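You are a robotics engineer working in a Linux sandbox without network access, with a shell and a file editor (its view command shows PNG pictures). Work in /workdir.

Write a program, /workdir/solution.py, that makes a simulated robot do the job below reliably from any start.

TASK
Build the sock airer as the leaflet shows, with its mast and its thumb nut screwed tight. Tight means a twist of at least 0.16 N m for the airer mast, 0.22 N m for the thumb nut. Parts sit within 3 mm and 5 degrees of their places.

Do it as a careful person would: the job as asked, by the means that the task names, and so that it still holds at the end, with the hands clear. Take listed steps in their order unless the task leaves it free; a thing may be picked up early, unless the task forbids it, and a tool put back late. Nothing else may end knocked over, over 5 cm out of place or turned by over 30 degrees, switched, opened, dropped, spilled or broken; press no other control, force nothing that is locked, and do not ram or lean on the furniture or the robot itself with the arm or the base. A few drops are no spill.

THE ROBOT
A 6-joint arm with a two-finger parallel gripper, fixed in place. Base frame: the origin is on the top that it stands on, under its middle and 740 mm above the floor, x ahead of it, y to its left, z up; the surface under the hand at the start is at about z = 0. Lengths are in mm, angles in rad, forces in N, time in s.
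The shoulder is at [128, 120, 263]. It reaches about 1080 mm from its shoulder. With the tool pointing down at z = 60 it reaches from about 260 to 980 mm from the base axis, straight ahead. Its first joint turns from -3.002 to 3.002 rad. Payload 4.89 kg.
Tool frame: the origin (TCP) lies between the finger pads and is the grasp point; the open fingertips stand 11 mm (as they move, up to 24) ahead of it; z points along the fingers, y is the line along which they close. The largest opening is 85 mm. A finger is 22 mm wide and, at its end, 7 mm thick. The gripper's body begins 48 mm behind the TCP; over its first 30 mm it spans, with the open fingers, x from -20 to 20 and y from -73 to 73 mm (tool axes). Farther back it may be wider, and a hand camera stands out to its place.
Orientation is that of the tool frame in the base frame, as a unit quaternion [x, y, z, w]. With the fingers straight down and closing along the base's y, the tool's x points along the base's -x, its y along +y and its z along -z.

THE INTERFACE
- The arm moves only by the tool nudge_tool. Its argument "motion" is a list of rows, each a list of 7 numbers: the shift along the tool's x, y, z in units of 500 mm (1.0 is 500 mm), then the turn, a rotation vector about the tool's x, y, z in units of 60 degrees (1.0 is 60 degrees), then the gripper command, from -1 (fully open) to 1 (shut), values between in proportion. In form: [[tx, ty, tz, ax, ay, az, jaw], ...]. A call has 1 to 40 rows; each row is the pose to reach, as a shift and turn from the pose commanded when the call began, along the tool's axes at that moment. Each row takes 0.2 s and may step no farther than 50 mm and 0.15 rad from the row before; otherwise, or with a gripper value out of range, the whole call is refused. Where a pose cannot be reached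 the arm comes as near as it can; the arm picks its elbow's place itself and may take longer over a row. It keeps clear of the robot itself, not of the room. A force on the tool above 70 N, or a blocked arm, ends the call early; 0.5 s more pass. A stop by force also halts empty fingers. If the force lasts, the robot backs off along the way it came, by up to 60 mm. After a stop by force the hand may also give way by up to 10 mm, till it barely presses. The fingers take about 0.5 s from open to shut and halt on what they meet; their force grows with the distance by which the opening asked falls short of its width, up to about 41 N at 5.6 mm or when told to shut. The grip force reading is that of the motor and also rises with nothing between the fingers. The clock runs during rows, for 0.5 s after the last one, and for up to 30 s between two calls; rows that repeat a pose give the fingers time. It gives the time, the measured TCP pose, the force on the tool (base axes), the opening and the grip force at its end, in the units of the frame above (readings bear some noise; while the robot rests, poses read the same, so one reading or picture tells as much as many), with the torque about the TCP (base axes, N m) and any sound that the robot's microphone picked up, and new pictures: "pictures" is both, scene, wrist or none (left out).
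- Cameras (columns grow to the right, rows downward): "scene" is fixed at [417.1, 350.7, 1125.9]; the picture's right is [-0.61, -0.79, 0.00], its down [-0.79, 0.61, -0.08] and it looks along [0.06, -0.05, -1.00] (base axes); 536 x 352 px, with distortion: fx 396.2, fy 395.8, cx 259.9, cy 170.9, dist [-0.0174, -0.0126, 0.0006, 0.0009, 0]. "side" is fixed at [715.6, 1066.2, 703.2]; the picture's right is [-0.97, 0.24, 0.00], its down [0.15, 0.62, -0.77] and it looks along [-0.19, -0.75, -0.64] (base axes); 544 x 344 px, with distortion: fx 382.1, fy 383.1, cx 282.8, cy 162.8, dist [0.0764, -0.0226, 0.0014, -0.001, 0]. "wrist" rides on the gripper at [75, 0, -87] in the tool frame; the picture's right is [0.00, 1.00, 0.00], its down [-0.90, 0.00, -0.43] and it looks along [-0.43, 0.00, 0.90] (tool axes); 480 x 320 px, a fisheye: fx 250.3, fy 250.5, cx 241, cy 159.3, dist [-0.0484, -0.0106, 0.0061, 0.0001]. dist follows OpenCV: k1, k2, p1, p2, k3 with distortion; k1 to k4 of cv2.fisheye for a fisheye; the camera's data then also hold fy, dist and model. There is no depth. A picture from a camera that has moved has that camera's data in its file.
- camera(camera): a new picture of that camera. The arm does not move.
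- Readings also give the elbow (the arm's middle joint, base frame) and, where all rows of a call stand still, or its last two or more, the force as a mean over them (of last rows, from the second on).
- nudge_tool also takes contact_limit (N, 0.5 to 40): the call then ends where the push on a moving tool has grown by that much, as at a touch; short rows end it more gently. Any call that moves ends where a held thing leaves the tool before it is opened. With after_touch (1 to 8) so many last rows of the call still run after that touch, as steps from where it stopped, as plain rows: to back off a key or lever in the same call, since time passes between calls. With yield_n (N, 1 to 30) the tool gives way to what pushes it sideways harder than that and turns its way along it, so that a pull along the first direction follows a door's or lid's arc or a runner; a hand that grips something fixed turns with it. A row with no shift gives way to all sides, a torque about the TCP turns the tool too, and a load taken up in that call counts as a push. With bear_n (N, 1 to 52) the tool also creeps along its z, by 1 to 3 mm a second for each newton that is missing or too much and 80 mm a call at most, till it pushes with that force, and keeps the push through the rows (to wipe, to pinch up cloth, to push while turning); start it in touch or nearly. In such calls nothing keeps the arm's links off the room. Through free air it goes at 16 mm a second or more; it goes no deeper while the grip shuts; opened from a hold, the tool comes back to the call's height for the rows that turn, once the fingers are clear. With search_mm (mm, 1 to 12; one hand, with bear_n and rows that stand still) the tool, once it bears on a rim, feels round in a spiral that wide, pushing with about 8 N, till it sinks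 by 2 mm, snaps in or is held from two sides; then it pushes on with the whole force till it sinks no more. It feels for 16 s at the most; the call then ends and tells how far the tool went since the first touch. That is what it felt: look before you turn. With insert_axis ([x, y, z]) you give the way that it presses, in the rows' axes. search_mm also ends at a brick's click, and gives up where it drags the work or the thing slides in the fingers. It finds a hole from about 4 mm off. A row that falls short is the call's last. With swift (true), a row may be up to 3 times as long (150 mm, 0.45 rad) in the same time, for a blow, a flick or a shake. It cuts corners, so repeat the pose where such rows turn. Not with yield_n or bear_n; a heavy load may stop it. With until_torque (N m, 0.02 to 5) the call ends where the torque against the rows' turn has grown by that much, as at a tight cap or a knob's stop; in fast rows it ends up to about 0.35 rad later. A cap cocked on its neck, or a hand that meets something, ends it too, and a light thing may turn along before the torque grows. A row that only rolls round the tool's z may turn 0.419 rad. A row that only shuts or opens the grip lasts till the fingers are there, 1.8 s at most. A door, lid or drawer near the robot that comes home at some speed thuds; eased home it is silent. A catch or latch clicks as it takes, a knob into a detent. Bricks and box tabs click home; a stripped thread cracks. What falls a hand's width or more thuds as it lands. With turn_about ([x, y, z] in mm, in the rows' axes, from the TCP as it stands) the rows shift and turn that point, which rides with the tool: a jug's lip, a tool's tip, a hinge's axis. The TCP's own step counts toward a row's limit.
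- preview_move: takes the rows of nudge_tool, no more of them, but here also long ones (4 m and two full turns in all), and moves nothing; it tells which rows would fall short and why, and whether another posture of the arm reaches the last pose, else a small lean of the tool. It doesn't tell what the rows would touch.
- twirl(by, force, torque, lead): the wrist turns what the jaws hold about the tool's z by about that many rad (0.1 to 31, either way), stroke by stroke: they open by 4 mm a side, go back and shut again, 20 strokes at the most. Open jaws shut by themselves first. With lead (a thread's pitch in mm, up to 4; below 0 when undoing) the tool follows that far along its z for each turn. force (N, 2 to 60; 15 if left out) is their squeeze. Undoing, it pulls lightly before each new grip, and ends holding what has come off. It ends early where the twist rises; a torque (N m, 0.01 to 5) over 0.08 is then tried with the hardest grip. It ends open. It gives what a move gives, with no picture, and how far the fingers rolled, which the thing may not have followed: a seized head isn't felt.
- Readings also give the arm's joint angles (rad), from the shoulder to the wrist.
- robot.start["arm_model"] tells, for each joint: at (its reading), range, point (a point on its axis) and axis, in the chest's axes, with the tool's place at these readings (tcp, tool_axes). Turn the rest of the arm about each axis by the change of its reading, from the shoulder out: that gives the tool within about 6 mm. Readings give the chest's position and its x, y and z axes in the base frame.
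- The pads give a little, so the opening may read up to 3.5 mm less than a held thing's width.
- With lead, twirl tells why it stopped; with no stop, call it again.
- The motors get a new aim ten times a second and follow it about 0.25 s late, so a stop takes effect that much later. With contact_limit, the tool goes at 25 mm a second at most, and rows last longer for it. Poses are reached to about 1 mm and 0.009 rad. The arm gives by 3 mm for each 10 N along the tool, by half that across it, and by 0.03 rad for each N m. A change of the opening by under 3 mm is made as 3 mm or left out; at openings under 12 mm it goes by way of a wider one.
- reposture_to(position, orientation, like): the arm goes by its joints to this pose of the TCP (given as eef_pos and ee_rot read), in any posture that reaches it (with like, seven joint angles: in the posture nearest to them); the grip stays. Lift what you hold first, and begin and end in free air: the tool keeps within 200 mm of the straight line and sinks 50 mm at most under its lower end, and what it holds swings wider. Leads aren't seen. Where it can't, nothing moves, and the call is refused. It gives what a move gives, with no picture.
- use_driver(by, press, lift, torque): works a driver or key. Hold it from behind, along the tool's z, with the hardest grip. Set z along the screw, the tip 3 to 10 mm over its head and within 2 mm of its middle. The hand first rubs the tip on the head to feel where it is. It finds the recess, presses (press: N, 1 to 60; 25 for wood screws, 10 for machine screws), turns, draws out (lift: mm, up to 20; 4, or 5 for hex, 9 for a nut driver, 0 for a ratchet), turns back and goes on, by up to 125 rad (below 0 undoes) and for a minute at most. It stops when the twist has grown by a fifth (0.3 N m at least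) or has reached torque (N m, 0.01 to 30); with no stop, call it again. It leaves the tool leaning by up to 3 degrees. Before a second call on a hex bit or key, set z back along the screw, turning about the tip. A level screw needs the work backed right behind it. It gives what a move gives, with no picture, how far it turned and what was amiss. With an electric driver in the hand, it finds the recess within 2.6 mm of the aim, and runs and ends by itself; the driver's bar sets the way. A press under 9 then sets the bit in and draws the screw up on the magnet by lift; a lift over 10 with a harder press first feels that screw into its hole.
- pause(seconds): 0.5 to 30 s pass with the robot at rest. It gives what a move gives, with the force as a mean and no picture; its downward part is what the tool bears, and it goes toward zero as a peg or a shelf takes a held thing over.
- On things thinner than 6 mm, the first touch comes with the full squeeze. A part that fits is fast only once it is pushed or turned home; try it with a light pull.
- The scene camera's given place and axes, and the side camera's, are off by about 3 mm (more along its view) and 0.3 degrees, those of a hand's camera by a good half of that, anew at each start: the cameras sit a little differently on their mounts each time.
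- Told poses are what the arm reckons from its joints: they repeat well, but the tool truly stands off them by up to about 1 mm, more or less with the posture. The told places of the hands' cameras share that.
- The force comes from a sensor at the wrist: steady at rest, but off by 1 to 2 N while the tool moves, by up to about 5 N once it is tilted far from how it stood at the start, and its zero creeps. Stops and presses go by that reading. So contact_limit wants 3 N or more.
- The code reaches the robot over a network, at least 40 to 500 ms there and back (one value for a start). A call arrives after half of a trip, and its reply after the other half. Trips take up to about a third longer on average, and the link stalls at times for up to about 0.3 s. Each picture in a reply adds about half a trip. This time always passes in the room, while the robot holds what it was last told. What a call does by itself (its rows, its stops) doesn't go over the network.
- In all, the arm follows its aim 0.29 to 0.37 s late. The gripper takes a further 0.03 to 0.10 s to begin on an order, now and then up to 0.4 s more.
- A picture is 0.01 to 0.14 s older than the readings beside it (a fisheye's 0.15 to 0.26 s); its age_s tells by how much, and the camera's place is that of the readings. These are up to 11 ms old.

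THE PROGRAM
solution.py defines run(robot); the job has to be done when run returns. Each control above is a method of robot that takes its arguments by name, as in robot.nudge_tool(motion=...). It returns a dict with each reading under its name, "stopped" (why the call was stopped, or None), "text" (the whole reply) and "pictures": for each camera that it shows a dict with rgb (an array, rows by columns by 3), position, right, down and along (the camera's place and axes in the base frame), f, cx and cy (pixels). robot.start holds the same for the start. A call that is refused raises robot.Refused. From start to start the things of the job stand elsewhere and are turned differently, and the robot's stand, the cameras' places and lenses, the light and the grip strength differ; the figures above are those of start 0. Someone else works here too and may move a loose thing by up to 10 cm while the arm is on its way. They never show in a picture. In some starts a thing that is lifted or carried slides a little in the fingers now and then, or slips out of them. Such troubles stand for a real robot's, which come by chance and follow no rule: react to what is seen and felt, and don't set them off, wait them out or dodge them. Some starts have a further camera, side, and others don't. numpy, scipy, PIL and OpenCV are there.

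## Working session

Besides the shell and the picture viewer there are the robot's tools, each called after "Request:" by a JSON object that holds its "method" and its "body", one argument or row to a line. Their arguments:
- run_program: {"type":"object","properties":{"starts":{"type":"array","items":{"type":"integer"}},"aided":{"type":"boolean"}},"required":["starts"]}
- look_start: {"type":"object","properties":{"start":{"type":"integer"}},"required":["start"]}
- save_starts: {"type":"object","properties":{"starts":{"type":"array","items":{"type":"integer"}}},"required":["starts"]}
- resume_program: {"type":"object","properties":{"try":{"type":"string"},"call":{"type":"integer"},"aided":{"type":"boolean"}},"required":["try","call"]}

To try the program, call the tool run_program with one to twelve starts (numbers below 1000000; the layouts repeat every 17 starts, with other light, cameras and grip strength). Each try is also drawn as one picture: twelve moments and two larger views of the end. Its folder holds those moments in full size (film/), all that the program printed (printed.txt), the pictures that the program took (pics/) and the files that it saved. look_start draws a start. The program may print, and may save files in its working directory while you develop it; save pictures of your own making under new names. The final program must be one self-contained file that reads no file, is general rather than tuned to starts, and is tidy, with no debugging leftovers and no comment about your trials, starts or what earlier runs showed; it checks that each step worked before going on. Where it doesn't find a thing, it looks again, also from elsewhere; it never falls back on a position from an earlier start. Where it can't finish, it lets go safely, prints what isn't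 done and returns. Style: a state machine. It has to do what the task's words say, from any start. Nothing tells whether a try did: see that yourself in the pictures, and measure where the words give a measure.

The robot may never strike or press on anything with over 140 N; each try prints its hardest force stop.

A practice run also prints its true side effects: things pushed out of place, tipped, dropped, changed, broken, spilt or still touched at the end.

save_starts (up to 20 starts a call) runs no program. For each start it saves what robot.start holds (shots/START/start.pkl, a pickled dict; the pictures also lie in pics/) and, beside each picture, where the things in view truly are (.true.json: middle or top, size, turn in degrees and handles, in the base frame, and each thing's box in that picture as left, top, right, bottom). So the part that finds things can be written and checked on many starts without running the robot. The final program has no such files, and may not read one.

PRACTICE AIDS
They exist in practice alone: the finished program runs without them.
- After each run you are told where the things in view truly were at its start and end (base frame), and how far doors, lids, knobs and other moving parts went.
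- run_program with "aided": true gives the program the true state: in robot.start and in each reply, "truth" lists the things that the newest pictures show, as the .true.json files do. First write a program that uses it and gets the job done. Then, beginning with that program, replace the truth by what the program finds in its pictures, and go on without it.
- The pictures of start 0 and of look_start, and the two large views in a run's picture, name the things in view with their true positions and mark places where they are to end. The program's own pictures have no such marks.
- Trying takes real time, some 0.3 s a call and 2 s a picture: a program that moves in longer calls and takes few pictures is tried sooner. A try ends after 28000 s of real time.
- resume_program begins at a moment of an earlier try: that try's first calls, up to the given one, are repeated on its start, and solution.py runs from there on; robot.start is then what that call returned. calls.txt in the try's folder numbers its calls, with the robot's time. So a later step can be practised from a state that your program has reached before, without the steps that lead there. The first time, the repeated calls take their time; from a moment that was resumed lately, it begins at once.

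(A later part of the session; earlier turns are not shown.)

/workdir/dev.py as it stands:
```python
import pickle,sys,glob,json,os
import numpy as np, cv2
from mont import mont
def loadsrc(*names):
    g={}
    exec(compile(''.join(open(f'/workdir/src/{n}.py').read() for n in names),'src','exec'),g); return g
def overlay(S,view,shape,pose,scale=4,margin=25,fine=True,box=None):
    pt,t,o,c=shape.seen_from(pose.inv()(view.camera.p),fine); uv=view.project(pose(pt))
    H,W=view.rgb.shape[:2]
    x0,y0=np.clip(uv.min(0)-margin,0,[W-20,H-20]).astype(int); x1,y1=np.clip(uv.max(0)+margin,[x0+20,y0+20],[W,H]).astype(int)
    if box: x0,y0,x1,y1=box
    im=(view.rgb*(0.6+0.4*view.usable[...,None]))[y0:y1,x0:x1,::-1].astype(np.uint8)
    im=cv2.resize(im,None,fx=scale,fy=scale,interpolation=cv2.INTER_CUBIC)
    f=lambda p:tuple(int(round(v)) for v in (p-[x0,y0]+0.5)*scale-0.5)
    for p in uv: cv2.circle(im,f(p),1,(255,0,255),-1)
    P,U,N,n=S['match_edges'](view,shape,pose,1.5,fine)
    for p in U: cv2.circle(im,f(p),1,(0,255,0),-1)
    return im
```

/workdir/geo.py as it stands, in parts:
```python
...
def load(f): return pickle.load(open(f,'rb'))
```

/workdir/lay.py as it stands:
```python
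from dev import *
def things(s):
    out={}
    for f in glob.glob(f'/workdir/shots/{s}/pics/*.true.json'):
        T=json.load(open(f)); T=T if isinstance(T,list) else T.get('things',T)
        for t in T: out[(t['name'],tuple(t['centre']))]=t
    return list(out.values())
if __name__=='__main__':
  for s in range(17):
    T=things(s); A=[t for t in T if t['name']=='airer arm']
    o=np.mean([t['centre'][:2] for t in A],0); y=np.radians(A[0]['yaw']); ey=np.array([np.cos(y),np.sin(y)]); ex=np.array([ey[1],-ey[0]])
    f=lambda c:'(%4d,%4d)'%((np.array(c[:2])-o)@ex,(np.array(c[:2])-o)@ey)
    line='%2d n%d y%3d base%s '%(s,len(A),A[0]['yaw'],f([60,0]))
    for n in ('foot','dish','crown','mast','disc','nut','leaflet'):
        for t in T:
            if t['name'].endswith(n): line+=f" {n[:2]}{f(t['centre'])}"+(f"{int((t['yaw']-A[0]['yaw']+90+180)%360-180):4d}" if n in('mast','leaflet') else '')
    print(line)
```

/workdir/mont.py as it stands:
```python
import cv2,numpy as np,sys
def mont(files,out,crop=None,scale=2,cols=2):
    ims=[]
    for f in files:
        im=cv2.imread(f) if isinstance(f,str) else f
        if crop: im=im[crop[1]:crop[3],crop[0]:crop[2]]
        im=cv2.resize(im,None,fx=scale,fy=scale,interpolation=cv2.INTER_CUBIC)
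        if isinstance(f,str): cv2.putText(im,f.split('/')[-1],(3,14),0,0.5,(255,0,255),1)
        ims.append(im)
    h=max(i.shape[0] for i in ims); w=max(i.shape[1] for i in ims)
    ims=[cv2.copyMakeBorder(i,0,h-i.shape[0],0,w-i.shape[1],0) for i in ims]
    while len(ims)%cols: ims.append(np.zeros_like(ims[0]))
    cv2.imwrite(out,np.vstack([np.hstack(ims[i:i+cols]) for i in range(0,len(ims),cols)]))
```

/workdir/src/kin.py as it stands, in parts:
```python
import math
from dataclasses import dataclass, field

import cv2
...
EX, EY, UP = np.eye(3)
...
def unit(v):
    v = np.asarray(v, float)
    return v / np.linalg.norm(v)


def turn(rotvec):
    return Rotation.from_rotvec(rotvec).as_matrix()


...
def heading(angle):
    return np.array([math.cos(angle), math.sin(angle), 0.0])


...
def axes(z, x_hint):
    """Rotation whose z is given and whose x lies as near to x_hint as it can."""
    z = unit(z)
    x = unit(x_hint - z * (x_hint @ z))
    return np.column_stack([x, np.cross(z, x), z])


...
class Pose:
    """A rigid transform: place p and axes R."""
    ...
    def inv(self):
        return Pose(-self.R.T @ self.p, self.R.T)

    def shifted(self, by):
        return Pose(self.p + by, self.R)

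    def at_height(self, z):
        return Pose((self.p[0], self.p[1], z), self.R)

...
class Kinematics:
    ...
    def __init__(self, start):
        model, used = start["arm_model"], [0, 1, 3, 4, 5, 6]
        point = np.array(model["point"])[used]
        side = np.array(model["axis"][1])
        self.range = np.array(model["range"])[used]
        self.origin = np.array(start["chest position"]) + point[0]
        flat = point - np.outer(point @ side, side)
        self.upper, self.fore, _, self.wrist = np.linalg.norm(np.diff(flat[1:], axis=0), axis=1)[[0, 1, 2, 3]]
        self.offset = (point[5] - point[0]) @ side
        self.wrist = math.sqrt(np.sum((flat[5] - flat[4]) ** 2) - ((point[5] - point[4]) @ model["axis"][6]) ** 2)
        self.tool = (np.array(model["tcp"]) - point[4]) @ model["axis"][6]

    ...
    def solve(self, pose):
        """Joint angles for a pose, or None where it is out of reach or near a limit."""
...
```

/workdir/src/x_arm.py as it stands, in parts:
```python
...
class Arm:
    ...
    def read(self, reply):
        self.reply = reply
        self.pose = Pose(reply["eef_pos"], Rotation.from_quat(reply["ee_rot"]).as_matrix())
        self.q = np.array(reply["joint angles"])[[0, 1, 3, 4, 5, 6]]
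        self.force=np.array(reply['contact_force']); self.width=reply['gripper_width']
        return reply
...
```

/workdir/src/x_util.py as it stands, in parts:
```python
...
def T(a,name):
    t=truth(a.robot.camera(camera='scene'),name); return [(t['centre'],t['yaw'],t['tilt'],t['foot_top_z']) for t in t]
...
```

```bash
cd /workdir
python3 - <<'EOF'
s=open('/workdir/src/kin.py').read()
s=s.replace('''import math
from dataclasses import dataclass, field
''','''"""Builds the sock airer: dish, mast, crown, six arms, locking disc and thumb nut, in the leaflet's order.

Every part is found in pictures, taken with a grasp planned round its neighbours, measured again
in the fingers, and felt onto its seat. Lengths are in mm, angles in rad, in the robot's base frame.
"""
import itertools
import math
from dataclasses import dataclass
from enum import Enum
from functools import cached_property, lru_cache
''')
s=s.replace('''        self.upper, self.fore, _, self.wrist = np.linalg.norm(np.diff(flat[1:], axis=0), axis=1)[[0, 1, 2, 3]]
''','''        self.upper, self.fore = np.linalg.norm(np.diff(flat[1:4], axis=0), axis=1)
''')
open('/workdir/src/kin.py','w').write(s)
EOF
cat > src/vision.py <<'EOF'


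# ---------------------------------------------------------------- the hand's form

FINGER_REACH = ([0, 18, 26, 34, 41, 50, 58, 70, 85], [24, 24, 23.7, 23, 22.3, 21, 19.4, 16.3, 10.7])
FINGER_HALF_WIDTH = 11
FULL_OPENING = 85


def finger_reach(opening):
    """How far the fingertips stand ahead of the TCP."""
    return float(np.interp(opening, *FINGER_REACH))


def finger_blocks(opening):
    """The fingers as convex blocks, each a list of corners in the tool frame."""
    tip, half = finger_reach(opening), opening / 2
    knuckle = (half + 25.5, tip - 51)
    outlines = [
        (FINGER_HALF_WIDTH, [(half, tip), (half + 7.5, tip), (half + 7.5, tip - 38), (half, tip - 38)]),
        (13.5, [(half + 7, tip - 15), (half + 14, tip - 19), (half + 32, tip - 50), (half + 26, tip - 58),
                (half + 2, tip - 45)]),
        (13.5, [(knuckle[0] + 6, knuckle[1]), (knuckle[0] - 6, knuckle[1]), (56, -88), (68, -88), (63, -58)]),
        (19.5, [(half + 13, tip - 39), (half + 1, tip - 39), (6, -78), (22, -78), knuckle]),
    ]
    return [np.array([(x, side * y, z) for y, z in outline for x in (-depth, depth)])
            for side in (-1, 1) for depth, outline in outlines]


def thinned(points, cell):
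    """One of the points for each cell of a grid, the earliest first."""
    return points[np.sort(np.unique(np.round(points / cell), axis=0, return_index=True)[1])]


@lru_cache
def hand_balls(opening):
    """The hand with its camera as balls in the tool frame: rows of x, y, z and radius."""
    points = np.array([a + t * (b - a) for t in (0, 1, 0.5, 0.25, 0.75) for block in finger_blocks(opening)
                       for a, b in itertools.combinations(block, 2)])
    points = np.vstack([thinned(points[points[:, 2] > 0], 4), thinned(points[points[:, 2] <= 0], 12)])
    body = [(0, 0, z, 44) for z in range(-105, -230, -30)]
    camera = [(x, 0, z, 24) for x in (-36, 50, 78) for z in (-96, -116)]
    return np.vstack([np.column_stack([points, np.zeros(len(points))]), body, camera])


# ---------------------------------------------------------------- pictures

def ramp(value, low, high):
    return np.clip((value - low) / (high - low), 0, 1).astype(np.float32)


class View:
    """A picture, the pose of the camera that took it, and a mask of the pixels that show the room."""

    def __init__(self, picture, camera=None, tool=None):
        self.lens, self.tool = picture, tool
        self.camera = camera or told_camera(picture)
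        self.rgb = np.asarray(picture["rgb"], np.float32)
        self.usable = np.zeros(self.rgb.shape[:2], np.float32)
        self.usable[3:-3, 3:-3] = 1
        if picture["model"] == "fisheye":
            rows, cols = np.indices(self.usable.shape)
            self.usable[np.hypot(cols - picture["cx"], rows - picture["cy"]) > 0.97 * picture["f"]] = 0

    def hide(self, points, margin=4):
        """Masks the pixels that a convex body covers."""
        hull = cv2.convexHull(self.project(points).clip(-5000, 5000).round().astype(np.int32))
        cv2.fillConvexPoly(self.usable, hull, 0)
        cv2.polylines(self.usable, [hull], True, 0, 2 * margin)

    def hide_hand(self, opening):
        self.usable[int(self.project(self.tool((38, 0, -62)))[1]) - 4:] = 0
        for block in finger_blocks(opening):
            self.hide(self.tool(block))

    def project(self, points, camera=None):
        camera, lens, k = camera or self.camera, self.lens, self.lens["dist"]
        x, y, z = np.moveaxis((points - camera.p) @ camera.R, -1, 0)
        if lens["model"] == "fisheye":
            r = np.hypot(x, y) + 1e-9
            t = np.arctan2(r, z)
            t2 = np.minimum(t * t, 2.0)
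            scale = t * (1 + t2 * (k[0] + t2 * (k[1] + t2 * (k[2] + t2 * k[3])))) / r
            u, v = x * scale, y * scale
        else:
            x, y = x / np.maximum(z, 1), y / np.maximum(z, 1)
            r2 = np.minimum(x * x + y * y, 1.5)
            scale = 1 + r2 * (k[0] + r2 * (k[1] + r2 * k[4]))
            u = x * scale + 2 * k[2] * x * y + k[3] * (r2 + 2 * x * x)
            v = y * scale + k[2] * (r2 + 2 * y * y) + 2 * k[3] * x * y
        return np.stack([lens["cx"] + lens["f"] * u, lens["cy"] + lens["fy"] * v], -1)

    @staticmethod
    def sample(image, uv):
        """The image's values at pixel positions of any shape; zero outside it."""
        grid = np.clip(uv, -9, 9999).reshape(len(uv), -1, 2).astype(np.float32)
        values = cv2.remap(image, grid, None, cv2.INTER_LINEAR)
        return values.reshape(uv.shape[:-1] + image.shape[2:])

    def share(self, colour, points):
        """How much of a colour shows at a set of points (the last axis but one); hidden points count half."""
        uv = self.project(points)
        seen = self.sample(self.usable, uv)
        return (self.sample(self.colours[colour], uv) * seen).sum(-1) / (0.5 + 0.5 * seen).sum(-1)

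    @cached_property
    def colours(self):
        """How well each pixel matches each named colour, from 0 to 1."""
        r, g, b = np.moveaxis(cv2.GaussianBlur(self.rgb, (0, 0), 0.7) + 6, -1, 0)
        teal, warm = (g - r) / (g + r), (g - b) / (g + b)
        blue = ramp(-warm, 0.06, 0.13) * ramp((b - r) / (b + r), 0.05, 0.18)
        table = ramp(teal, 0.045, 0.105) * (1 - blue)
        level = g / (np.median(g[table > 0.9]) if (table > 0.9).any() else 120.0)
        plain = (1 - table) * (1 - blue) * ramp(teal, -0.2, -0.12)
        neutral = plain * ramp(-warm, -0.12, -0.07)
        black = np.maximum(ramp(-level, -0.75, -0.5) * plain, ramp(-level, -0.42, -0.3) * (1 - blue))
        wood = ramp(warm, 0.06, 0.11) * ramp(-warm, -0.4, -0.27) * ramp(-teal, -0.01, 0.02) * ramp(level, 0.5, 0.8)
        return {
            "blue": blue,
            "red": ramp(-teal, 0.12, 0.24),
            "yellow": ramp(warm, 0.27, 0.40) * ramp(teal, -0.2, -0.13),
            "white": neutral * ramp(level, 0.9, 1.15),
            "grey": np.maximum(neutral * ramp(-level, -1.45, -1.2), black),
            "metal": neutral,
            "black": black,
            "wood": wood,
            "table": table * (1 - black),
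            "ground": np.maximum(table * (1 - black), wood),
        }


def told_camera(picture):
    return Pose(picture["position"], np.column_stack([picture[key] for key in ("right", "down", "along")]))


# ---------------------------------------------------------------- shapes and their fit to pictures

OUTLINE, CREASE, HOLE = range(3)


class Shape:
    """A thing's edges in its own frame. Each is a point, a tangent and the normals of its two faces."""

    def __init__(self, rounding=0.0):
        self.rounding = rounding
        self.edges, self.kinds, self.colours, self.drums = np.zeros((0, 4, 3)), [], [], []

    def prism(self, corners, low, high, colour, kind=OUTLINE, pitch=2.0, frame=Pose()):
        """Adds a prism over an anticlockwise outline; of a hole, only the upper rim."""
        corners = np.array([(x, y, 0.0) for x, y in corners])
        sides = np.roll(corners, -1, 0) - corners
        normals = np.array([np.cross(unit(side), UP) for side in sides])
        rows = []
        for i, (corner, side, normal) in enumerate(zip(corners, sides, normals)):
            count = max(1, int(np.linalg.norm(side) / pitch))
            margin = 0.5 if count == 1 else 1.5 / np.linalg.norm(side)
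            for t in np.linspace(margin, 1 - margin, count):
                point = corner + t * side
                rows.append((point + high * UP, unit(side), UP, -normal if kind == HOLE else normal, kind))
                if kind != HOLE:
                    rows.append((point + low * UP, unit(side), -UP, normal, OUTLINE))
            if kind != HOLE:
                rows += [(corner + z * UP, UP, normals[i - 1], normal, OUTLINE)
                         for z in np.arange(low + 1.5, high - 1, pitch)]
        edges = np.array([row[:4] for row in rows]) @ frame.R.T
        edges[:, 0] += frame.p
        self.edges = np.vstack([self.edges, edges])
        self.kinds += [row[4] for row in rows]
        self.colours += [colour] * len(rows)
        return self

    def cylinder(self, diameter, low, high, colour, kind=OUTLINE):
        count = int(np.clip(diameter * 1.5, 24, 110))
        radius = diameter / 2 * (1 + 2.5 / count ** 2)
        if kind != HOLE:
            self.drums.append((diameter / 2, low, high))
        return self.prism([radius * heading(2 * math.pi * i / count)[:2] for i in range(count)], low, high, colour, kind)

    def seen_from(self, eye, inner):
        """Points, tangents, outward directions and colours of the edges that show from the eye."""
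        (point, tangent, first, second), kind = np.moveaxis(self.edges, 1, 0), np.array(self.kinds)
        sight = eye - point
        sight /= np.linalg.norm(sight, axis=1)[:, None]
        front, other = (sight * first).sum(1) > 0, (sight * second).sum(1) > 0
        outline = (front != other) & (kind != HOLE)
        if len(self.drums) > 1:
            index = np.flatnonzero(outline)
            steps = np.r_[-np.arange(1, 60, 1.5), np.arange(1, 60, 1.5)]
            line = point[index, None] + steps[:, None] * sight[index, None]
            radius, z = np.hypot(line[..., 0], line[..., 1]), line[..., 2]
            for drum, low, high in self.drums:
                outline[index[((radius < drum - 0.3) & (z > low + 0.2) & (z < high - 0.2)).any(1)]] = False
        across = np.cross(tangent, sight)
        across *= (np.sign((across * (first + second)).sum(1)) / (np.linalg.norm(across, axis=1) + 1e-9))[:, None]
        square = outline & ((first * second).sum(1) < 0.5)
        point = point + self.rounding * square[:, None] * (across - first - second)
        keep = outline | (inner & front & ((kind == HOLE) | (other & (kind == CREASE))))
        outward = np.where(outline[:, None], first + second, second)
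        return point[keep], tangent[keep], outward[keep], np.array(self.colours)[keep]


def match_edges(view, shape, pose, reach, fine):
    """Pairs a shape's edges with the picture's: by colour from afar, by contrast when fine.

    Gives the shape's points, the pixels found for them, the normals there, and how many were sought.
    """
    point, tangent, outward, colour = shape.seen_from(pose.inv()(view.camera.p), fine)
    uv = view.project(pose(point))
    along = view.project(pose(point + 0.3 * tangent)) - uv
    along /= np.linalg.norm(along, axis=1)[:, None] + 1e-9
    normal = np.column_stack([along[:, 1], -along[:, 0]])
    normal *= np.sign(((view.project(pose(point + 0.3 * outward)) - uv) * normal).sum(1) + 1e-12)[:, None]
    shown = view.sample(view.usable, uv) > 0.99 if len(uv) else np.zeros(0, bool)
    point, uv, along, normal, colour = (a[shown] for a in (point, uv, along, normal, colour))
    if not len(point):
        return point, uv, normal, 0
    offsets = np.arange(-reach - 3, reach + 3.01, 0.5)
    line = uv[:, None] + offsets[:, None] * normal[:, None]
    match = np.zeros(line.shape[:2], np.float32)
    for name in set(colour):
        match[colour == name] = view.sample(view.colours[name], line[colour == name])
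    inside, outside = match[:, :-8], match[:, 8:]
    if fine:
        profile = sum(view.sample(view.rgb, line + shift * along[:, None]) for shift in (-0.8, 0, 0.8)) / 3
        strength = np.linalg.norm(profile[:, 5:-3] - profile[:, 3:-5], axis=2) / 40
        score = strength * (0.15 + inside)
    else:
        strength = score = (inside - outside + match[:, 2:-6] - match[:, 6:-2]) / 3
    offsets = offsets[4:-4]
    score = score * (view.sample(view.usable, line[:, 4:-4]) > 0.5) * np.exp(-0.35 * (offsets / reach) ** 2)
    peaks = (strength[:, 1:-1] >= strength[:, :-2]) & (strength[:, 1:-1] >= strength[:, 2:])
    best = 1 + np.argmax(score[:, 1:-1] * peaks, 1)
    index = np.arange(len(best))
    before, peak, after = (strength[index, best + i] for i in (-1, 0, 1))
    offset = offsets[best] + np.clip(0.25 * (after - before) / (2 * peak - before - after + 1e-6), -0.5, 0.5)
    good = peaks[index, best - 1] & (score[index, best] > 0.17)
    return point[good], (uv + offset[:, None] * normal)[good], normal[good], len(point)


@dataclass
class Fit:
    """A fitted pose, with the share and the number of edge points that the pictures bear out."""
    pose: Pose
    share: float
    count: int

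    def good(self, share=0.5, count=18):
        return self.share >= share and self.count >= count


FINE = [(2.5, True), (1.5, True), (1.5, True)]
NEAR = [(5, False)] + FINE
WIDE = [(16, False), (9, False)] + NEAR


def fit_shape(views, shape, pose, slack, stages=WIDE, about=None):
    """Moves a shape's pose till its edges lie on those in the pictures.

    slack is how far it may be off, in mm along and rad round the axes of the frame `about`
    (the base's axes at the shape's origin if left out); a zero holds that freedom fixed.
    """
    about = about or Pose(pose.p)
    slack = np.array(slack, float)
    free, local = slack > 0, about.inv() @ pose

    def moved(x):
        step = np.zeros(6)
        step[free] = x * slack[free]
        return about @ Pose(step[:3], turn(step[3:])) @ local

    def misses(x):
        at = moved(x)
        return np.concatenate([((view.project(at(point)) - uv) * normal).sum(1)
                               for view, (point, uv, normal, _) in zip(views, pairs)])

    x = np.zeros(free.sum())
    for reach, fine in stages:
        pairs = [match_edges(view, shape, moved(x), reach, fine) for view in views]
        if sum(len(pair[0]) for pair in pairs) < 8:
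            return Fit(moved(x), 0.0, 0)
        for _ in range(5):
            miss = misses(x)
            slope = np.column_stack([(misses(x + 1e-3 * e) - miss) / 1e-3 for e in np.eye(len(x))])
            weight = 1 / (1 + (miss / (0.3 * reach)) ** 2) / (0.5 * reach) ** 2
            x = x - np.linalg.solve(slope.T @ (weight[:, None] * slope) + np.eye(len(x)), slope.T @ (weight * miss) + x)
    count = int((np.abs(misses(x)) < 0.9).sum())
    return Fit(moved(x), count / sum(pair[3] for pair in pairs), count)


def best_fit(fits):
    return max(fits, key=lambda fit: fit.share * fit.count)


def fit_mount(views, shape, poses, mount):
    """The hand camera's pose on the tool that makes several views of one flat-standing thing agree."""
    pairs = [match_edges(view, shape, pose, 1.5, True) for view, pose in zip(views, poses)]

    def moved(x):
        return mount @ Pose(2.5 * x[:3], turn(0.004 * x[3:6]))

    def misses(x):
        at = poses[0].shifted(x[6:] * (10, 10, 0.3))
        return np.concatenate([x] + [((view.project(at(point), view.tool @ moved(x)) - uv) * normal).sum(1)
                                     for view, (point, uv, normal, _) in zip(views, pairs)])

    return moved(least_squares(misses, np.zeros(9), loss="soft_l1", f_scale=0.5).x)
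EOF
cat > src/parts.py <<'EOF'


# ---------------------------------------------------------------- the kit

class Solid:
    """A box in a frame, widened by a radius round its z: a drum where the box has no breadth."""

    def __init__(self, pose, low, high, radius=0.0, comfort=10.0):
        self.pose, self.low, self.high, self.radius, self.comfort = pose, low, high, radius, comfort

    def placed(self, pose):
        return Solid(pose @ self.pose, self.low, self.high, self.radius, self.comfort)

    def distance(self, points):
        local = (points - self.pose.p) @ self.pose.R
        x, y, z = np.maximum(self.low - local, local - self.high).T
        flat = np.hypot(np.maximum(x, 0), np.maximum(y, 0)) + np.minimum(np.maximum(x, y), 0) - self.radius
        return np.hypot(np.maximum(flat, 0), np.maximum(z, 0)) + np.minimum(np.maximum(flat, z), 0)


def drum(radius, low, high, pose=Pose(), comfort=10.0):
    return Solid(pose, (0, 0, low), (0, 0, high), radius, comfort)


def rectangle(x0, x1, width, angle=0.0):
    corners = ((x0, -width / 2), (x1, -width / 2), (x1, width / 2), (x0, width / 2))
    return [(turn(angle * UP) @ (x, y, 0))[:2] for x, y in corners]


class Kind:
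    """A part of the kit. Its origin is the middle of the face that it is fitted by, its z the way up then."""

    def __init__(self, name, shape, width=0.0, tips=(), solids=None):
        self.name, self.shape, self.colour = name, shape, shape.colours[0]
        self.width, self.tips = width, tips
        self.solids = solids or [drum(*size) for size in shape.drums]
        self.points = thinned(shape.edges[:, 0], 7)
        self.radius = np.hypot(*shape.edges[:, 0, :2].T).max()
        self.height = shape.edges[:, 0, 2].max()


POCKETS, POCKET_RADIUS, TANG = 6, 19.0, 18.0


def pocket_angle(index):
    return 2 * math.pi * index / POCKETS


@lru_cache
def crown_shape(open_pockets=tuple(range(POCKETS))):
    shape = Shape().cylinder(58, 0, 24, "red", CREASE).cylinder(10.8, 0, 24, "red", HOLE)
    for index in open_pockets:
        shape.prism(rectangle(POCKET_RADIUS - 6.5, POCKET_RADIUS + 6.5, 9, pocket_angle(index)), 0, 24, "red", HOLE)
    return shape


FOOT = Kind("foot", Shape().cylinder(151, 0, 11.5, "grey", CREASE), solids=[drum(76, 0, 14), drum(16, 0, 50)])
DISH = Kind("dish", Shape().cylinder(132.5, 0, 12, "white").cylinder(122.3, 0, 12, "white", HOLE)
            .cylinder(33.4, 0, 21.5, "white", HOLE), 41, (6, 9), [drum(66, 0, 12), drum(21, 0, 22)])
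MAST = Kind("mast", Shape().cylinder(40, 0, 6, "black").cylinder(27.5, 6, 40, "black").cylinder(18, 40, 130, "metal")
            .cylinder(26, 130, 135, "metal").cylinder(10, 135, 179, "metal").cylinder(8, 179, 193, "metal"), 18)
CROWN = Kind("crown", crown_shape(), 58, (4, 10, 13))
ARM = Kind("arm", Shape(1.5).prism([(-6, 0), (6, 0), (6, TANG), (112, TANG), (112, 31.5), (-6, 31.5)], -4, 4, "blue",
                                   frame=Pose(R=turn(math.pi / 2 * EX))),
           8, solids=[Solid(Pose(), (-6, -4, -9), (112, 4, 32))])
DISC = Kind("disc", Shape().cylinder(54, 0, 8, "yellow", CREASE).cylinder(11.2, 0, 8, "yellow", HOLE), 54, (2, 3.5))
NUT = Kind("nut", Shape().cylinder(34, 0, 20.6, "black"), 34, (4, 7, 10), [drum(17, 0, 25)])
ARM.points = np.vstack([ARM.points, [(x, 0, -9) for x in (40, 70, 100)]])

SEAT = {DISH: 14.0, MAST: 36.0, CROWN: 171.0, ARM: 177.0, DISC: 209.0, NUT: 217.0}
STUD_TOP, MAST_TOP, COLLAR, PITCH = 50.0, 230.0, 135.0, 1.5
RACK_SEAT, RACK_PITCH = 22.5, 42.0
LEAFLET_FACE = Pose((0, 0, 0), turn(math.radians(70) * EX))
LEAFLET = Shape().prism([(-210, 0), (210, 0), (210, 282), (-210, 282)], -1, 0, "white", pitch=8, frame=LEAFLET_FACE)


# ---------------------------------------------------------------- finding things in a picture

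class Ground:
    """A picture redrawn on a level plane, in squares along the axes of a frame on that plane."""

    def __init__(self, view, height, R=np.eye(3)):
        camera = view.camera
        reach = min(900.0, 1.7 * camera.p[2])
        middle = camera.p + camera.R[:, 2] * min(camera.p[2], reach / 2)
        self.view, self.step = view, reach / 260
        self.frame = Pose((middle[0], middle[1], height), R)
        x, y = np.meshgrid(*[np.arange(-260, 261) * self.step] * 2)
        self.points = self.frame(np.stack([x, y, 0 * x], -1))
        self.uv = view.project(self.points)
        self.seen = view.sample(view.usable, self.uv)

    def colour(self, name):
        return self.view.sample(self.view.colours[name], self.uv) * self.seen

    def share(self, name, size, inside):
        """How much of a colour lies in a patch round each square; hidden squares count half."""
        count = math.ceil(size / self.step)
        patch = inside(*np.meshgrid(*[np.arange(-count, count + 1) * self.step] * 2)).astype(np.float32)
        return cv2.filter2D(self.colour(name), -1, patch) / cv2.filter2D(0.5 + 0.5 * self.seen, -1, patch)

    def ring(self, name, inner, outer):
        return self.share(name, outer, lambda x, y: (np.hypot(x, y) >= inner) & (np.hypot(x, y) <= outer))

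    def peaks(self, score, least, apart):
        tops = (score == ndimage.maximum_filter(score, int(apart / self.step) | 1)) & (score > least)
        return sorted(zip(score[tops], self.points[tops]), key=lambda peak: -peak[0])[:8]


def spot_round(view, kind):
    """Places where a round part may lie, as scores and poses."""
    ground, r = Ground(view, kind.height / 2), kind.radius
    hollow = 0.4 * r if kind in (DISH, FOOT, DISC) else 0
    body, beyond = ground.ring(kind.colour, hollow, 0.8 * r), ground.ring(kind.colour, r + 6, r + 16)
    score = body * (1 - beyond) * ramp(ground.ring("ground", r + 6, r + 16), 0.1, 0.8)
    return [(score, Pose(p).at_height(0)) for score, p in ground.peaks(score, 0.25, r)]


def spot_mast(view):
    """Places where the mast may lie: a black socket with a bright tube running from it."""
    ground, spots = Ground(view, 17), []
    ways = np.array([heading(angle) for angle in np.radians(np.arange(0, 360, 2))])
    sideways = np.cross(UP, ways)[:, None]
    for black, p in ground.peaks(ground.ring("black", 0, 13) * (1 - ground.ring("black", 30, 40)), 0.4, 30):
        tube = p + ways[:, None] * np.arange(28, 150, 4)[:, None]
        flanks = np.concatenate([tube + 24 * sideways, tube - 24 * sideways], 1)
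        score = black * view.share("metal", tube) * (1 - view.share("metal", flanks))
        way = ways[np.argmax(ndimage.gaussian_filter1d(score, 1, mode="wrap"))]
        spots.append((score.max(), Pose(p - 20 * way + 3 * UP, axes(way - 0.053 * UP, UP))))
    return [spot for spot in spots if spot[0] > 0.25]


def spot_arms(view, height):
    """Places where a blue bar may lie at a height. Which end bears the tang is left open."""
    ground, spots = Ground(view, height), []
    labels, count = ndimage.label(ground.colour("blue") > 0.4)
    for index in np.flatnonzero(np.bincount(labels.ravel())[1:] * ground.step ** 2 > 350) + 1:
        points = ground.points[labels == index]
        way = np.linalg.svd(points - points.mean(0), full_matrices=False)[2][0]
        along, length = points @ way, np.ptp(points @ way)
        middle = points.mean(0) + way * ((along.max() + along.min()) / 2 - along.mean())
        if 90 < length < 150 and len(points) * ground.step ** 2 < 22 * length:
            spots.append((1 - abs(length - 118) / 60, Pose(middle - 53 * way - 27 * UP, axes(UP, way))))
    return spots


def end_for_end(pose):
    """An arm's pose with its tang at the bar's other end."""
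    return pose @ Pose((106, 0, 0), turn(math.pi * UP))


def spot_board(view, R):
    """Places where the flat wooden board may lie, square to the given axes."""
    ground = Ground(view, 8, R)
    body = ground.share("wood", 100, lambda x, y: (abs(x) < 98) & (abs(y) < 33))
    border = ground.share("table", 115, lambda x, y: (abs(y) < 50) & ((abs(x) > 103) | (abs(y) > 38)))
    return [(score, Pose(p, R).at_height(0)) for score, p in ground.peaks(body * border, 0.3, 100)]


def spot(view, kind):
    spots = spot_mast(view) if kind is MAST else spot_arms(view, 10) if kind is ARM else spot_round(view, kind)
    return sorted(spots, key=lambda found: -found[0])
EOF
cat > t7.py <<'EOF'
from dev import *
from lay import things
import time
S=loadsrc('kin','vision','parts'); globals().update(S)
np.set_printoptions(suppress=True,linewidth=200,precision=1)
for s in list(range(17))+list(range(100,120)):
    st=pickle.load(open(f'shots/{s}/start.pkl','rb')); v=View(st['pictures']['scene']); T=things(s); line='%3d'%s; t0=time.time()
    for k in (FOOT,DISH,MAST,CROWN,DISC,NUT):
        c=np.array([t for t in T if t['name'].endswith(k.name)][0]['centre'])
        sp=spot(v,k); d=[np.linalg.norm((p([0,0,97*(k is MAST)])-c)[:2]) for _,p in sp]
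        line+=' %s:'%k.name+','.join('%s%.2f'%('*' if e<20 else '',sc) for (sc,_),e in zip(sp[:3],d))+('(%.0f)'%min(d) if d else '')
    A=[np.array(t['centre']) for t in T if t['name']=='airer arm']; yaw=[t['yaw'] for t in T if t['name']=='airer arm'][0]
    sp=spot_arms(v,50); d=[min(np.linalg.norm((p([53,0,0])-c)[:2]) for c in A) for _,p in sp]
    R=turn(math.radians(yaw-90)*UP); b=spot_board(v,R)
    print(line,'arms',np.round(d).astype(int),'board',[(round(float(sc),2),(R.T@(p.p-np.mean(A,0)))[:2].round().tolist()) for sc,p in b][:2],'%.1fs'%(time.time()-t0))
EOF
python3 t7.py
```

```text
  0 foot:*1.00,*1.00,0.46(10) dish:*1.00,0.38,0.35(11) mast:*0.97,0.49,0.47(6) crown:*0.98,0.34,0.33(11) disc:*1.00(11) nut:*0.99,0.92,0.77(10) arms [13 12 12 13 13 13] board [(0.61, [266.0, -155.0]), (0.41, [249.0, -27.0])] 0.5s
  1 foot:*1.00,*1.00,*1.00(2) dish:*1.00,0.74,0.59(2) mast:*0.92,0.40,0.40(5) crown:*0.51(9) disc:*1.00(4) nut:0.89,*0.86,0.58(3) arms [3 5 5 6 4 6] board [(0.62, [272.0, -163.0]), (0.42, [245.0, -35.0])] 0.5s
  2 foot:*1.00,0.33,0.32(3) dish:*1.00,0.48,0.43(8) mast:*0.93,0.46,0.46(10) crown:*1.00,0.31(8) disc:*1.00,*1.00(6) nut:*0.92,0.87,0.86(3) arms [8 8 7 7 7 7] board [(0.81, [261.0, -169.0]), (0.41, [233.0, -41.0])] 0.5s
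  3 foot:*1.00,0.33,0.32(9) dish:*1.00,*1.00,*1.00(3) mast:*0.98,0.48,0.36(3) crown:*1.00(3) disc:*1.00(3) nut:*0.96,0.80,0.50(3) arms [6 5 5 4] board [(0.94, [266.0, -160.0]), (0.41, [-285.0, -31.0])] 0.5s
  4 foot:*1.00,*1.00,*1.00(7) dish:*1.00,0.40,0.38(5) mast:0.44,0.38,0.38(98) crown:*1.00,0.33(5) disc:*1.00(6) nut:*0.97,0.68,0.51(6) arms [22  6  6  6  7] board [(0.87, [274.0, -163.0]), (0.46, [-276.0, -34.0])] 0.5s
  5 foot:*1.00,*1.00,*1.00(2) dish:*1.00,0.37,0.36(1) mast:*0.99,0.51,0.46(1) crown:*1.00(2) disc:*1.00(3) nut:*0.97,0.88,0.71(3) arms [9 1 2 3 1] board [(0.88, [269.0, -164.0]), (0.43, [280.0, -36.0])] 0.5s
  6 foot:*1.00,*1.00,*1.00(6) dish:*1.00,0.31,0.31(7) mast:*0.99,0.65,0.39(12) crown:*0.99(8) disc:*1.00(6) nut:*0.99,0.93,0.66(6) arms [10  7  8  8  5] board [(0.81, [270.0, -156.0]), (0.45, [-274.0, -31.0])] 0.5s
  7 foot:*1.00,*1.00,*1.00(10) dish:*1.00,0.36,0.35(11) mast:*0.71,0.50,0.42(10) crown:*0.92(10) disc:*1.00(10) nut:*0.99,0.84,0.53(14) arms [15 14 13 13 12 17] board [(0.8, [280.0, -157.0]), (0.45, [-270.0, -32.0])] 0.5s
  8 foot:*1.00,0.65,0.40(1) dish:*1.00,0.56,0.49(5) mast:*0.85,0.39,0.33(6) crown:*1.00,0.45,0.45(4) disc:*0.89(2) nut:*0.95,0.71,0.67(6) arms [4 6 4 4 4 2] board [(0.75, [268.0, -163.0])] 0.5s
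  9 foot:*0.70,0.45,0.41(12) dish:*1.00,0.42,0.34(1) mast:0.38,0.35,0.35(113) crown:*1.00,0.38,0.29(3) disc:*0.83(3) nut:*0.91,0.60,0.48(7) arms [1 1 2 3 4 4] board [(0.35, [-251.0, -35.0]), (0.35, [-248.0, -35.0])] 0.5s
 10 foot:*0.99,0.48,0.46(3) dish:*1.00,0.37,0.35(2) mast:*0.59,0.57,0.35(6) crown:*0.99,0.40(1) disc:*0.99(2) nut:*0.96,0.82,0.56(3) arms [6 4 6 3 4 4] board [(0.39, [-239.0, -36.0]), (0.36, [249.0, -36.0])] 0.5s
 11 foot:*0.92,0.45,0.44(12) dish:*1.00,0.42,0.42(10) mast:*0.79,0.75,0.41(11) crown:*0.94,0.34(8) disc:*1.00(10) nut:0.81,0.60,0.56(174) arms [10 10 10 11 12 10] board [(0.46, [-286.0, -32.0]), (0.46, [-283.0, -32.0])] 0.5s
 12 foot:*1.00,*1.00,*1.00(3) dish:*1.00,0.53,0.36(5) mast:*0.88,0.44,0.39(4) crown:*1.00,0.38,0.30(6) disc:*1.00(3) nut:*0.99,0.64,0.43(7) arms [8 8 6 7 6 6] board [(0.89, [265.0, -162.0]), (0.36, [-282.0, -34.0])] 0.5s
 13 foot:*1.00,*1.00,*1.00(5) dish:*1.00,0.48,0.42(6) mast:*0.95,0.41,0.39(6) crown:*0.99,0.32,0.30(8) disc:*1.00(6) nut:*0.87,0.82,0.42(7) arms [ 7  7  6  9 10 10] board [(0.77, [263.0, -164.0]), (0.44, [-288.0, -36.0])] 0.5s
 14 foot:*0.98,0.37,0.36(8) dish:*1.00,0.34,0.33(2) mast:*0.97,0.44,0.42(4) crown:*1.00(3) disc:*1.00(2) nut:*0.99,0.93,0.87(4) arms [4 4 3 2 2 2] board [(0.77, [268.0, -163.0]), (0.4, [-282.0, -38.0])] 0.5s
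 15 foot:*1.00,*1.00,*1.00(3) dish:*1.00,0.34,0.34(9) mast:*0.94,0.50,0.42(6) crown:*0.99,0.38,0.29(9) disc:*1.00,0.26(5) nut:*0.97,0.90,0.73(7) arms [ 6  8  7  9  9 11] board [(0.78, [276.0, -165.0]), (0.37, [-237.0, -33.0])] 0.5s
 16 foot:*1.00,*1.00,*1.00(3) dish:*1.00,0.35(4) mast:*0.79,0.41,0.39(9) crown:*0.99(5) disc:*1.00(7) nut:*0.90,0.59,0.48(6) arms [7 7 8 6 7 7] board [(0.73, [276.0, -159.0]), (0.43, [-274.0, -31.0])] 0.5s
100 foot:*1.00,*1.00,*1.00(3) dish:*1.00,0.35,0.32(8) mast:*0.94,0.57,0.44(8) crown:*0.93,0.33(7) disc:*1.00(7) nut:0.83,*0.70,0.66(7) arms [9 9 9 6 6 5] board [(0.76, [260.0, -167.0]), (0.43, [-253.0, -43.0])] 0.5s
101 foot:*1.00,0.42,0.28(4) dish:*1.00,0.42,0.37(6) mast:*0.90,0.47,0.45(5) crown:*1.00(3) disc:*1.00,0.27(5) nut:*0.82,0.70,0.42(4) arms [6 4 6 7 6] board [(0.79, [272.0, -169.0]), (0.46, [-278.0, -41.0])] 0.5s
102 foot:*0.99,0.44,0.41(12) dish:*1.00,0.58,0.39(6) mast:*0.98,0.48,0.38(5) crown:*1.00(8) disc:*1.00,*1.00(3) nut:*1.00,0.92,0.58(4) arms [ 5  6  6 10 10 10] board [(0.76, [269.0, -160.0]), (0.31, [-278.0, -28.0])] 0.5s
103 foot:*0.99,0.36,0.34(10) dish:*1.00,0.84,0.60(5) mast:*0.96,0.55,0.42(4) crown:*0.98(4) disc:*1.00(7) nut:0.94,*0.89,0.57(9) arms [7 9 7 8 7 7] board [(0.52, [272.0, -159.0]), (0.34, [241.0, -28.0])] 0.5s
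104 foot:*1.00,0.27,0.26(1) dish:*0.98,0.39,0.38(2) mast:*0.93,0.35,0.33(4) crown:*0.92,0.34,0.26(4) disc:*1.00(4) nut:*0.92,0.87,0.71(3) arms [3 2 2 3 4 3] board [(0.77, [271.0, -169.0]), (0.48, [243.0, -41.0])] 0.5s
105 foot:*1.00,0.51,0.47(2) dish:*1.00,0.42,0.41(7) mast:*0.79,0.36,0.32(2) crown:*0.98,0.27(5) disc:*1.00(5) nut:*0.99,0.66,0.62(4) arms [3 4 3 6 2] board [(0.76, [267.0, -164.0]), (0.38, [-481.0, -582.0])] 0.5s
106 foot:*1.00,0.64,0.42(2) dish:*1.00,0.53,0.40(2) mast:*0.96,0.44,0.38(2) crown:*1.00,0.38(1) disc:*1.00(0) nut:*0.96,0.72,0.52(3) arms [3 2 1] board [(0.81, [267.0, -165.0]), (0.46, [-280.0, -37.0])] 0.5s
107 foot:*1.00,0.47,0.40(9) dish:*1.00,0.42,0.36(11) mast:*1.00,0.46,0.41(10) crown:*0.98,0.46,0.40(13) disc:*0.69(13) nut:*0.99,0.94,0.71(8) arms [ 7  8  7  9  9 11] board [(0.9, [278.0, -165.0]), (0.41, [-158.0, -580.0])] 0.5s
108 foot:*1.00,0.44,0.41(6) dish:*0.97,0.84,0.33(3) mast:0.41,0.40,0.37(243) crown:*1.00(4) disc:*1.00(6) nut:*1.00,0.77,0.50(3) arms [5 6 6 6 6 7] board [(0.76, [272.0, -161.0]), (0.32, [-275.0, -33.0])] 0.5s
109 foot:*1.00,0.44,0.37(8) dish:*1.00,0.36,0.35(8) mast:*0.82,0.40,0.37(8) crown:*0.91,0.45,0.43(10) disc:*1.00,0.26(4) nut:*0.99,0.61,0.55(4) arms [5 4 5] board [(0.8, [268.0, -166.0]), (0.36, [-283.0, -38.0])] 0.5s
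110 foot:*0.99,0.39,0.39(16) dish:*1.00,0.36,0.28(9) mast:*0.96,0.45,0.45(10) crown:*0.93(12) disc:*1.00(13) nut:*0.99,0.87,0.54(12) arms [13 14 13 14 15 14] board [(0.84, [267.0, -157.0]), (0.39, [-286.0, -25.0])] 0.5s
111 foot:*1.00,*1.00,*1.00(5) dish:*1.00,0.43,0.35(9) mast:0.59,0.57,0.40(20) crown:*0.98,0.27,0.26(10) disc:*1.00(8) nut:*0.76,0.65,0.49(5) arms [5 5 5 6 9 9] board [(0.81, [273.0, -170.0]), (0.47, [-236.0, -45.0])] 0.5s
112 foot:*1.00,0.41,0.40(11) dish:*1.00,0.37,0.35(5) mast:*0.95,0.46,0.41(9) crown:*0.94(4) disc:*1.00(8) nut:*0.97,0.95,0.45(9) arms [11 11 11  9  7] board [(0.89, [268.0, -155.0]), (0.4, [-241.0, -31.0])] 0.5s
113 foot:*1.00,0.59,0.37(4) dish:*1.00,0.38,0.37(4) mast:*0.95,0.51,0.43(6) crown:*1.00,0.35(5) disc:*1.00(6) nut:*0.98,0.83,0.68(8) arms [5 4 6 9 5] board [(0.78, [269.0, -159.0]), (0.43, [-285.0, -31.0])] 0.5s
114 foot:*1.00,*1.00,*1.00(2) dish:*1.00,0.38,0.35(6) mast:*0.78,0.49,0.42(11) crown:*0.85,0.33(4) disc:*0.99(6) nut:*0.97,0.66,0.60(3) arms [3 2 3 2 2 3] board [(0.88, [273.0, -165.0]), (0.43, [-278.0, -40.0])] 0.5s
115 foot:*1.00,*1.00,*1.00(3) dish:*0.98,0.82,0.63(4) mast:*0.97,0.47,0.43(8) crown:*0.96(7) disc:*1.00(7) nut:0.88,*0.86,0.78(5) arms [7 6 7 6 6 5] board [(0.73, [265.0, -164.0]), (0.4, [-282.0, -39.0])] 0.5s
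116 foot:*0.98,0.49,0.49(10) dish:*1.00,0.68,0.48(3) mast:*0.98,0.60,0.52(6) crown:*0.99,0.34(5) disc:*1.00(2) nut:*0.95,0.92,0.85(1) arms [3 2 1 2 2 3] board [(0.78, [269.0, -164.0]), (0.46, [-277.0, -39.0])] 0.5s
117 foot:*1.00,0.52,0.42(5) dish:*1.00,0.43,0.36(3) mast:*0.93,*0.55,0.44(4) crown:*0.88,0.34(6) disc:*1.00(1) nut:0.83,*0.65,0.62(1) arms [ 3  6  5  8 10  9] board [(0.61, [269.0, -158.0]), (0.46, [-247.0, -33.0])] 0.5s
118 foot:*1.00,*1.00,*1.00(4) dish:*1.00,0.45,0.36(5) mast:0.50,0.44,0.41(64) crown:*1.00,0.34(8) disc:*1.00(7) nut:*0.99,0.69,0.62(9) arms [10 10 10  9  7  8] board [(0.43, [-283.0, -29.0]), (0.43, [-279.0, -29.0])] 0.5s
119 foot:*1.00,*1.00,0.46(1) dish:*1.00,0.37,0.32(3) mast:*0.98,0.55,0.45(4) crown:*0.98,0.30,0.28(3) disc:*0.99(4) nut:*0.96,0.93,0.70(4) arms [5 4 4 4] board [(0.69, [266.0, -162.0]), (0.48, [-281.0, -41.0])] 0.5s
```

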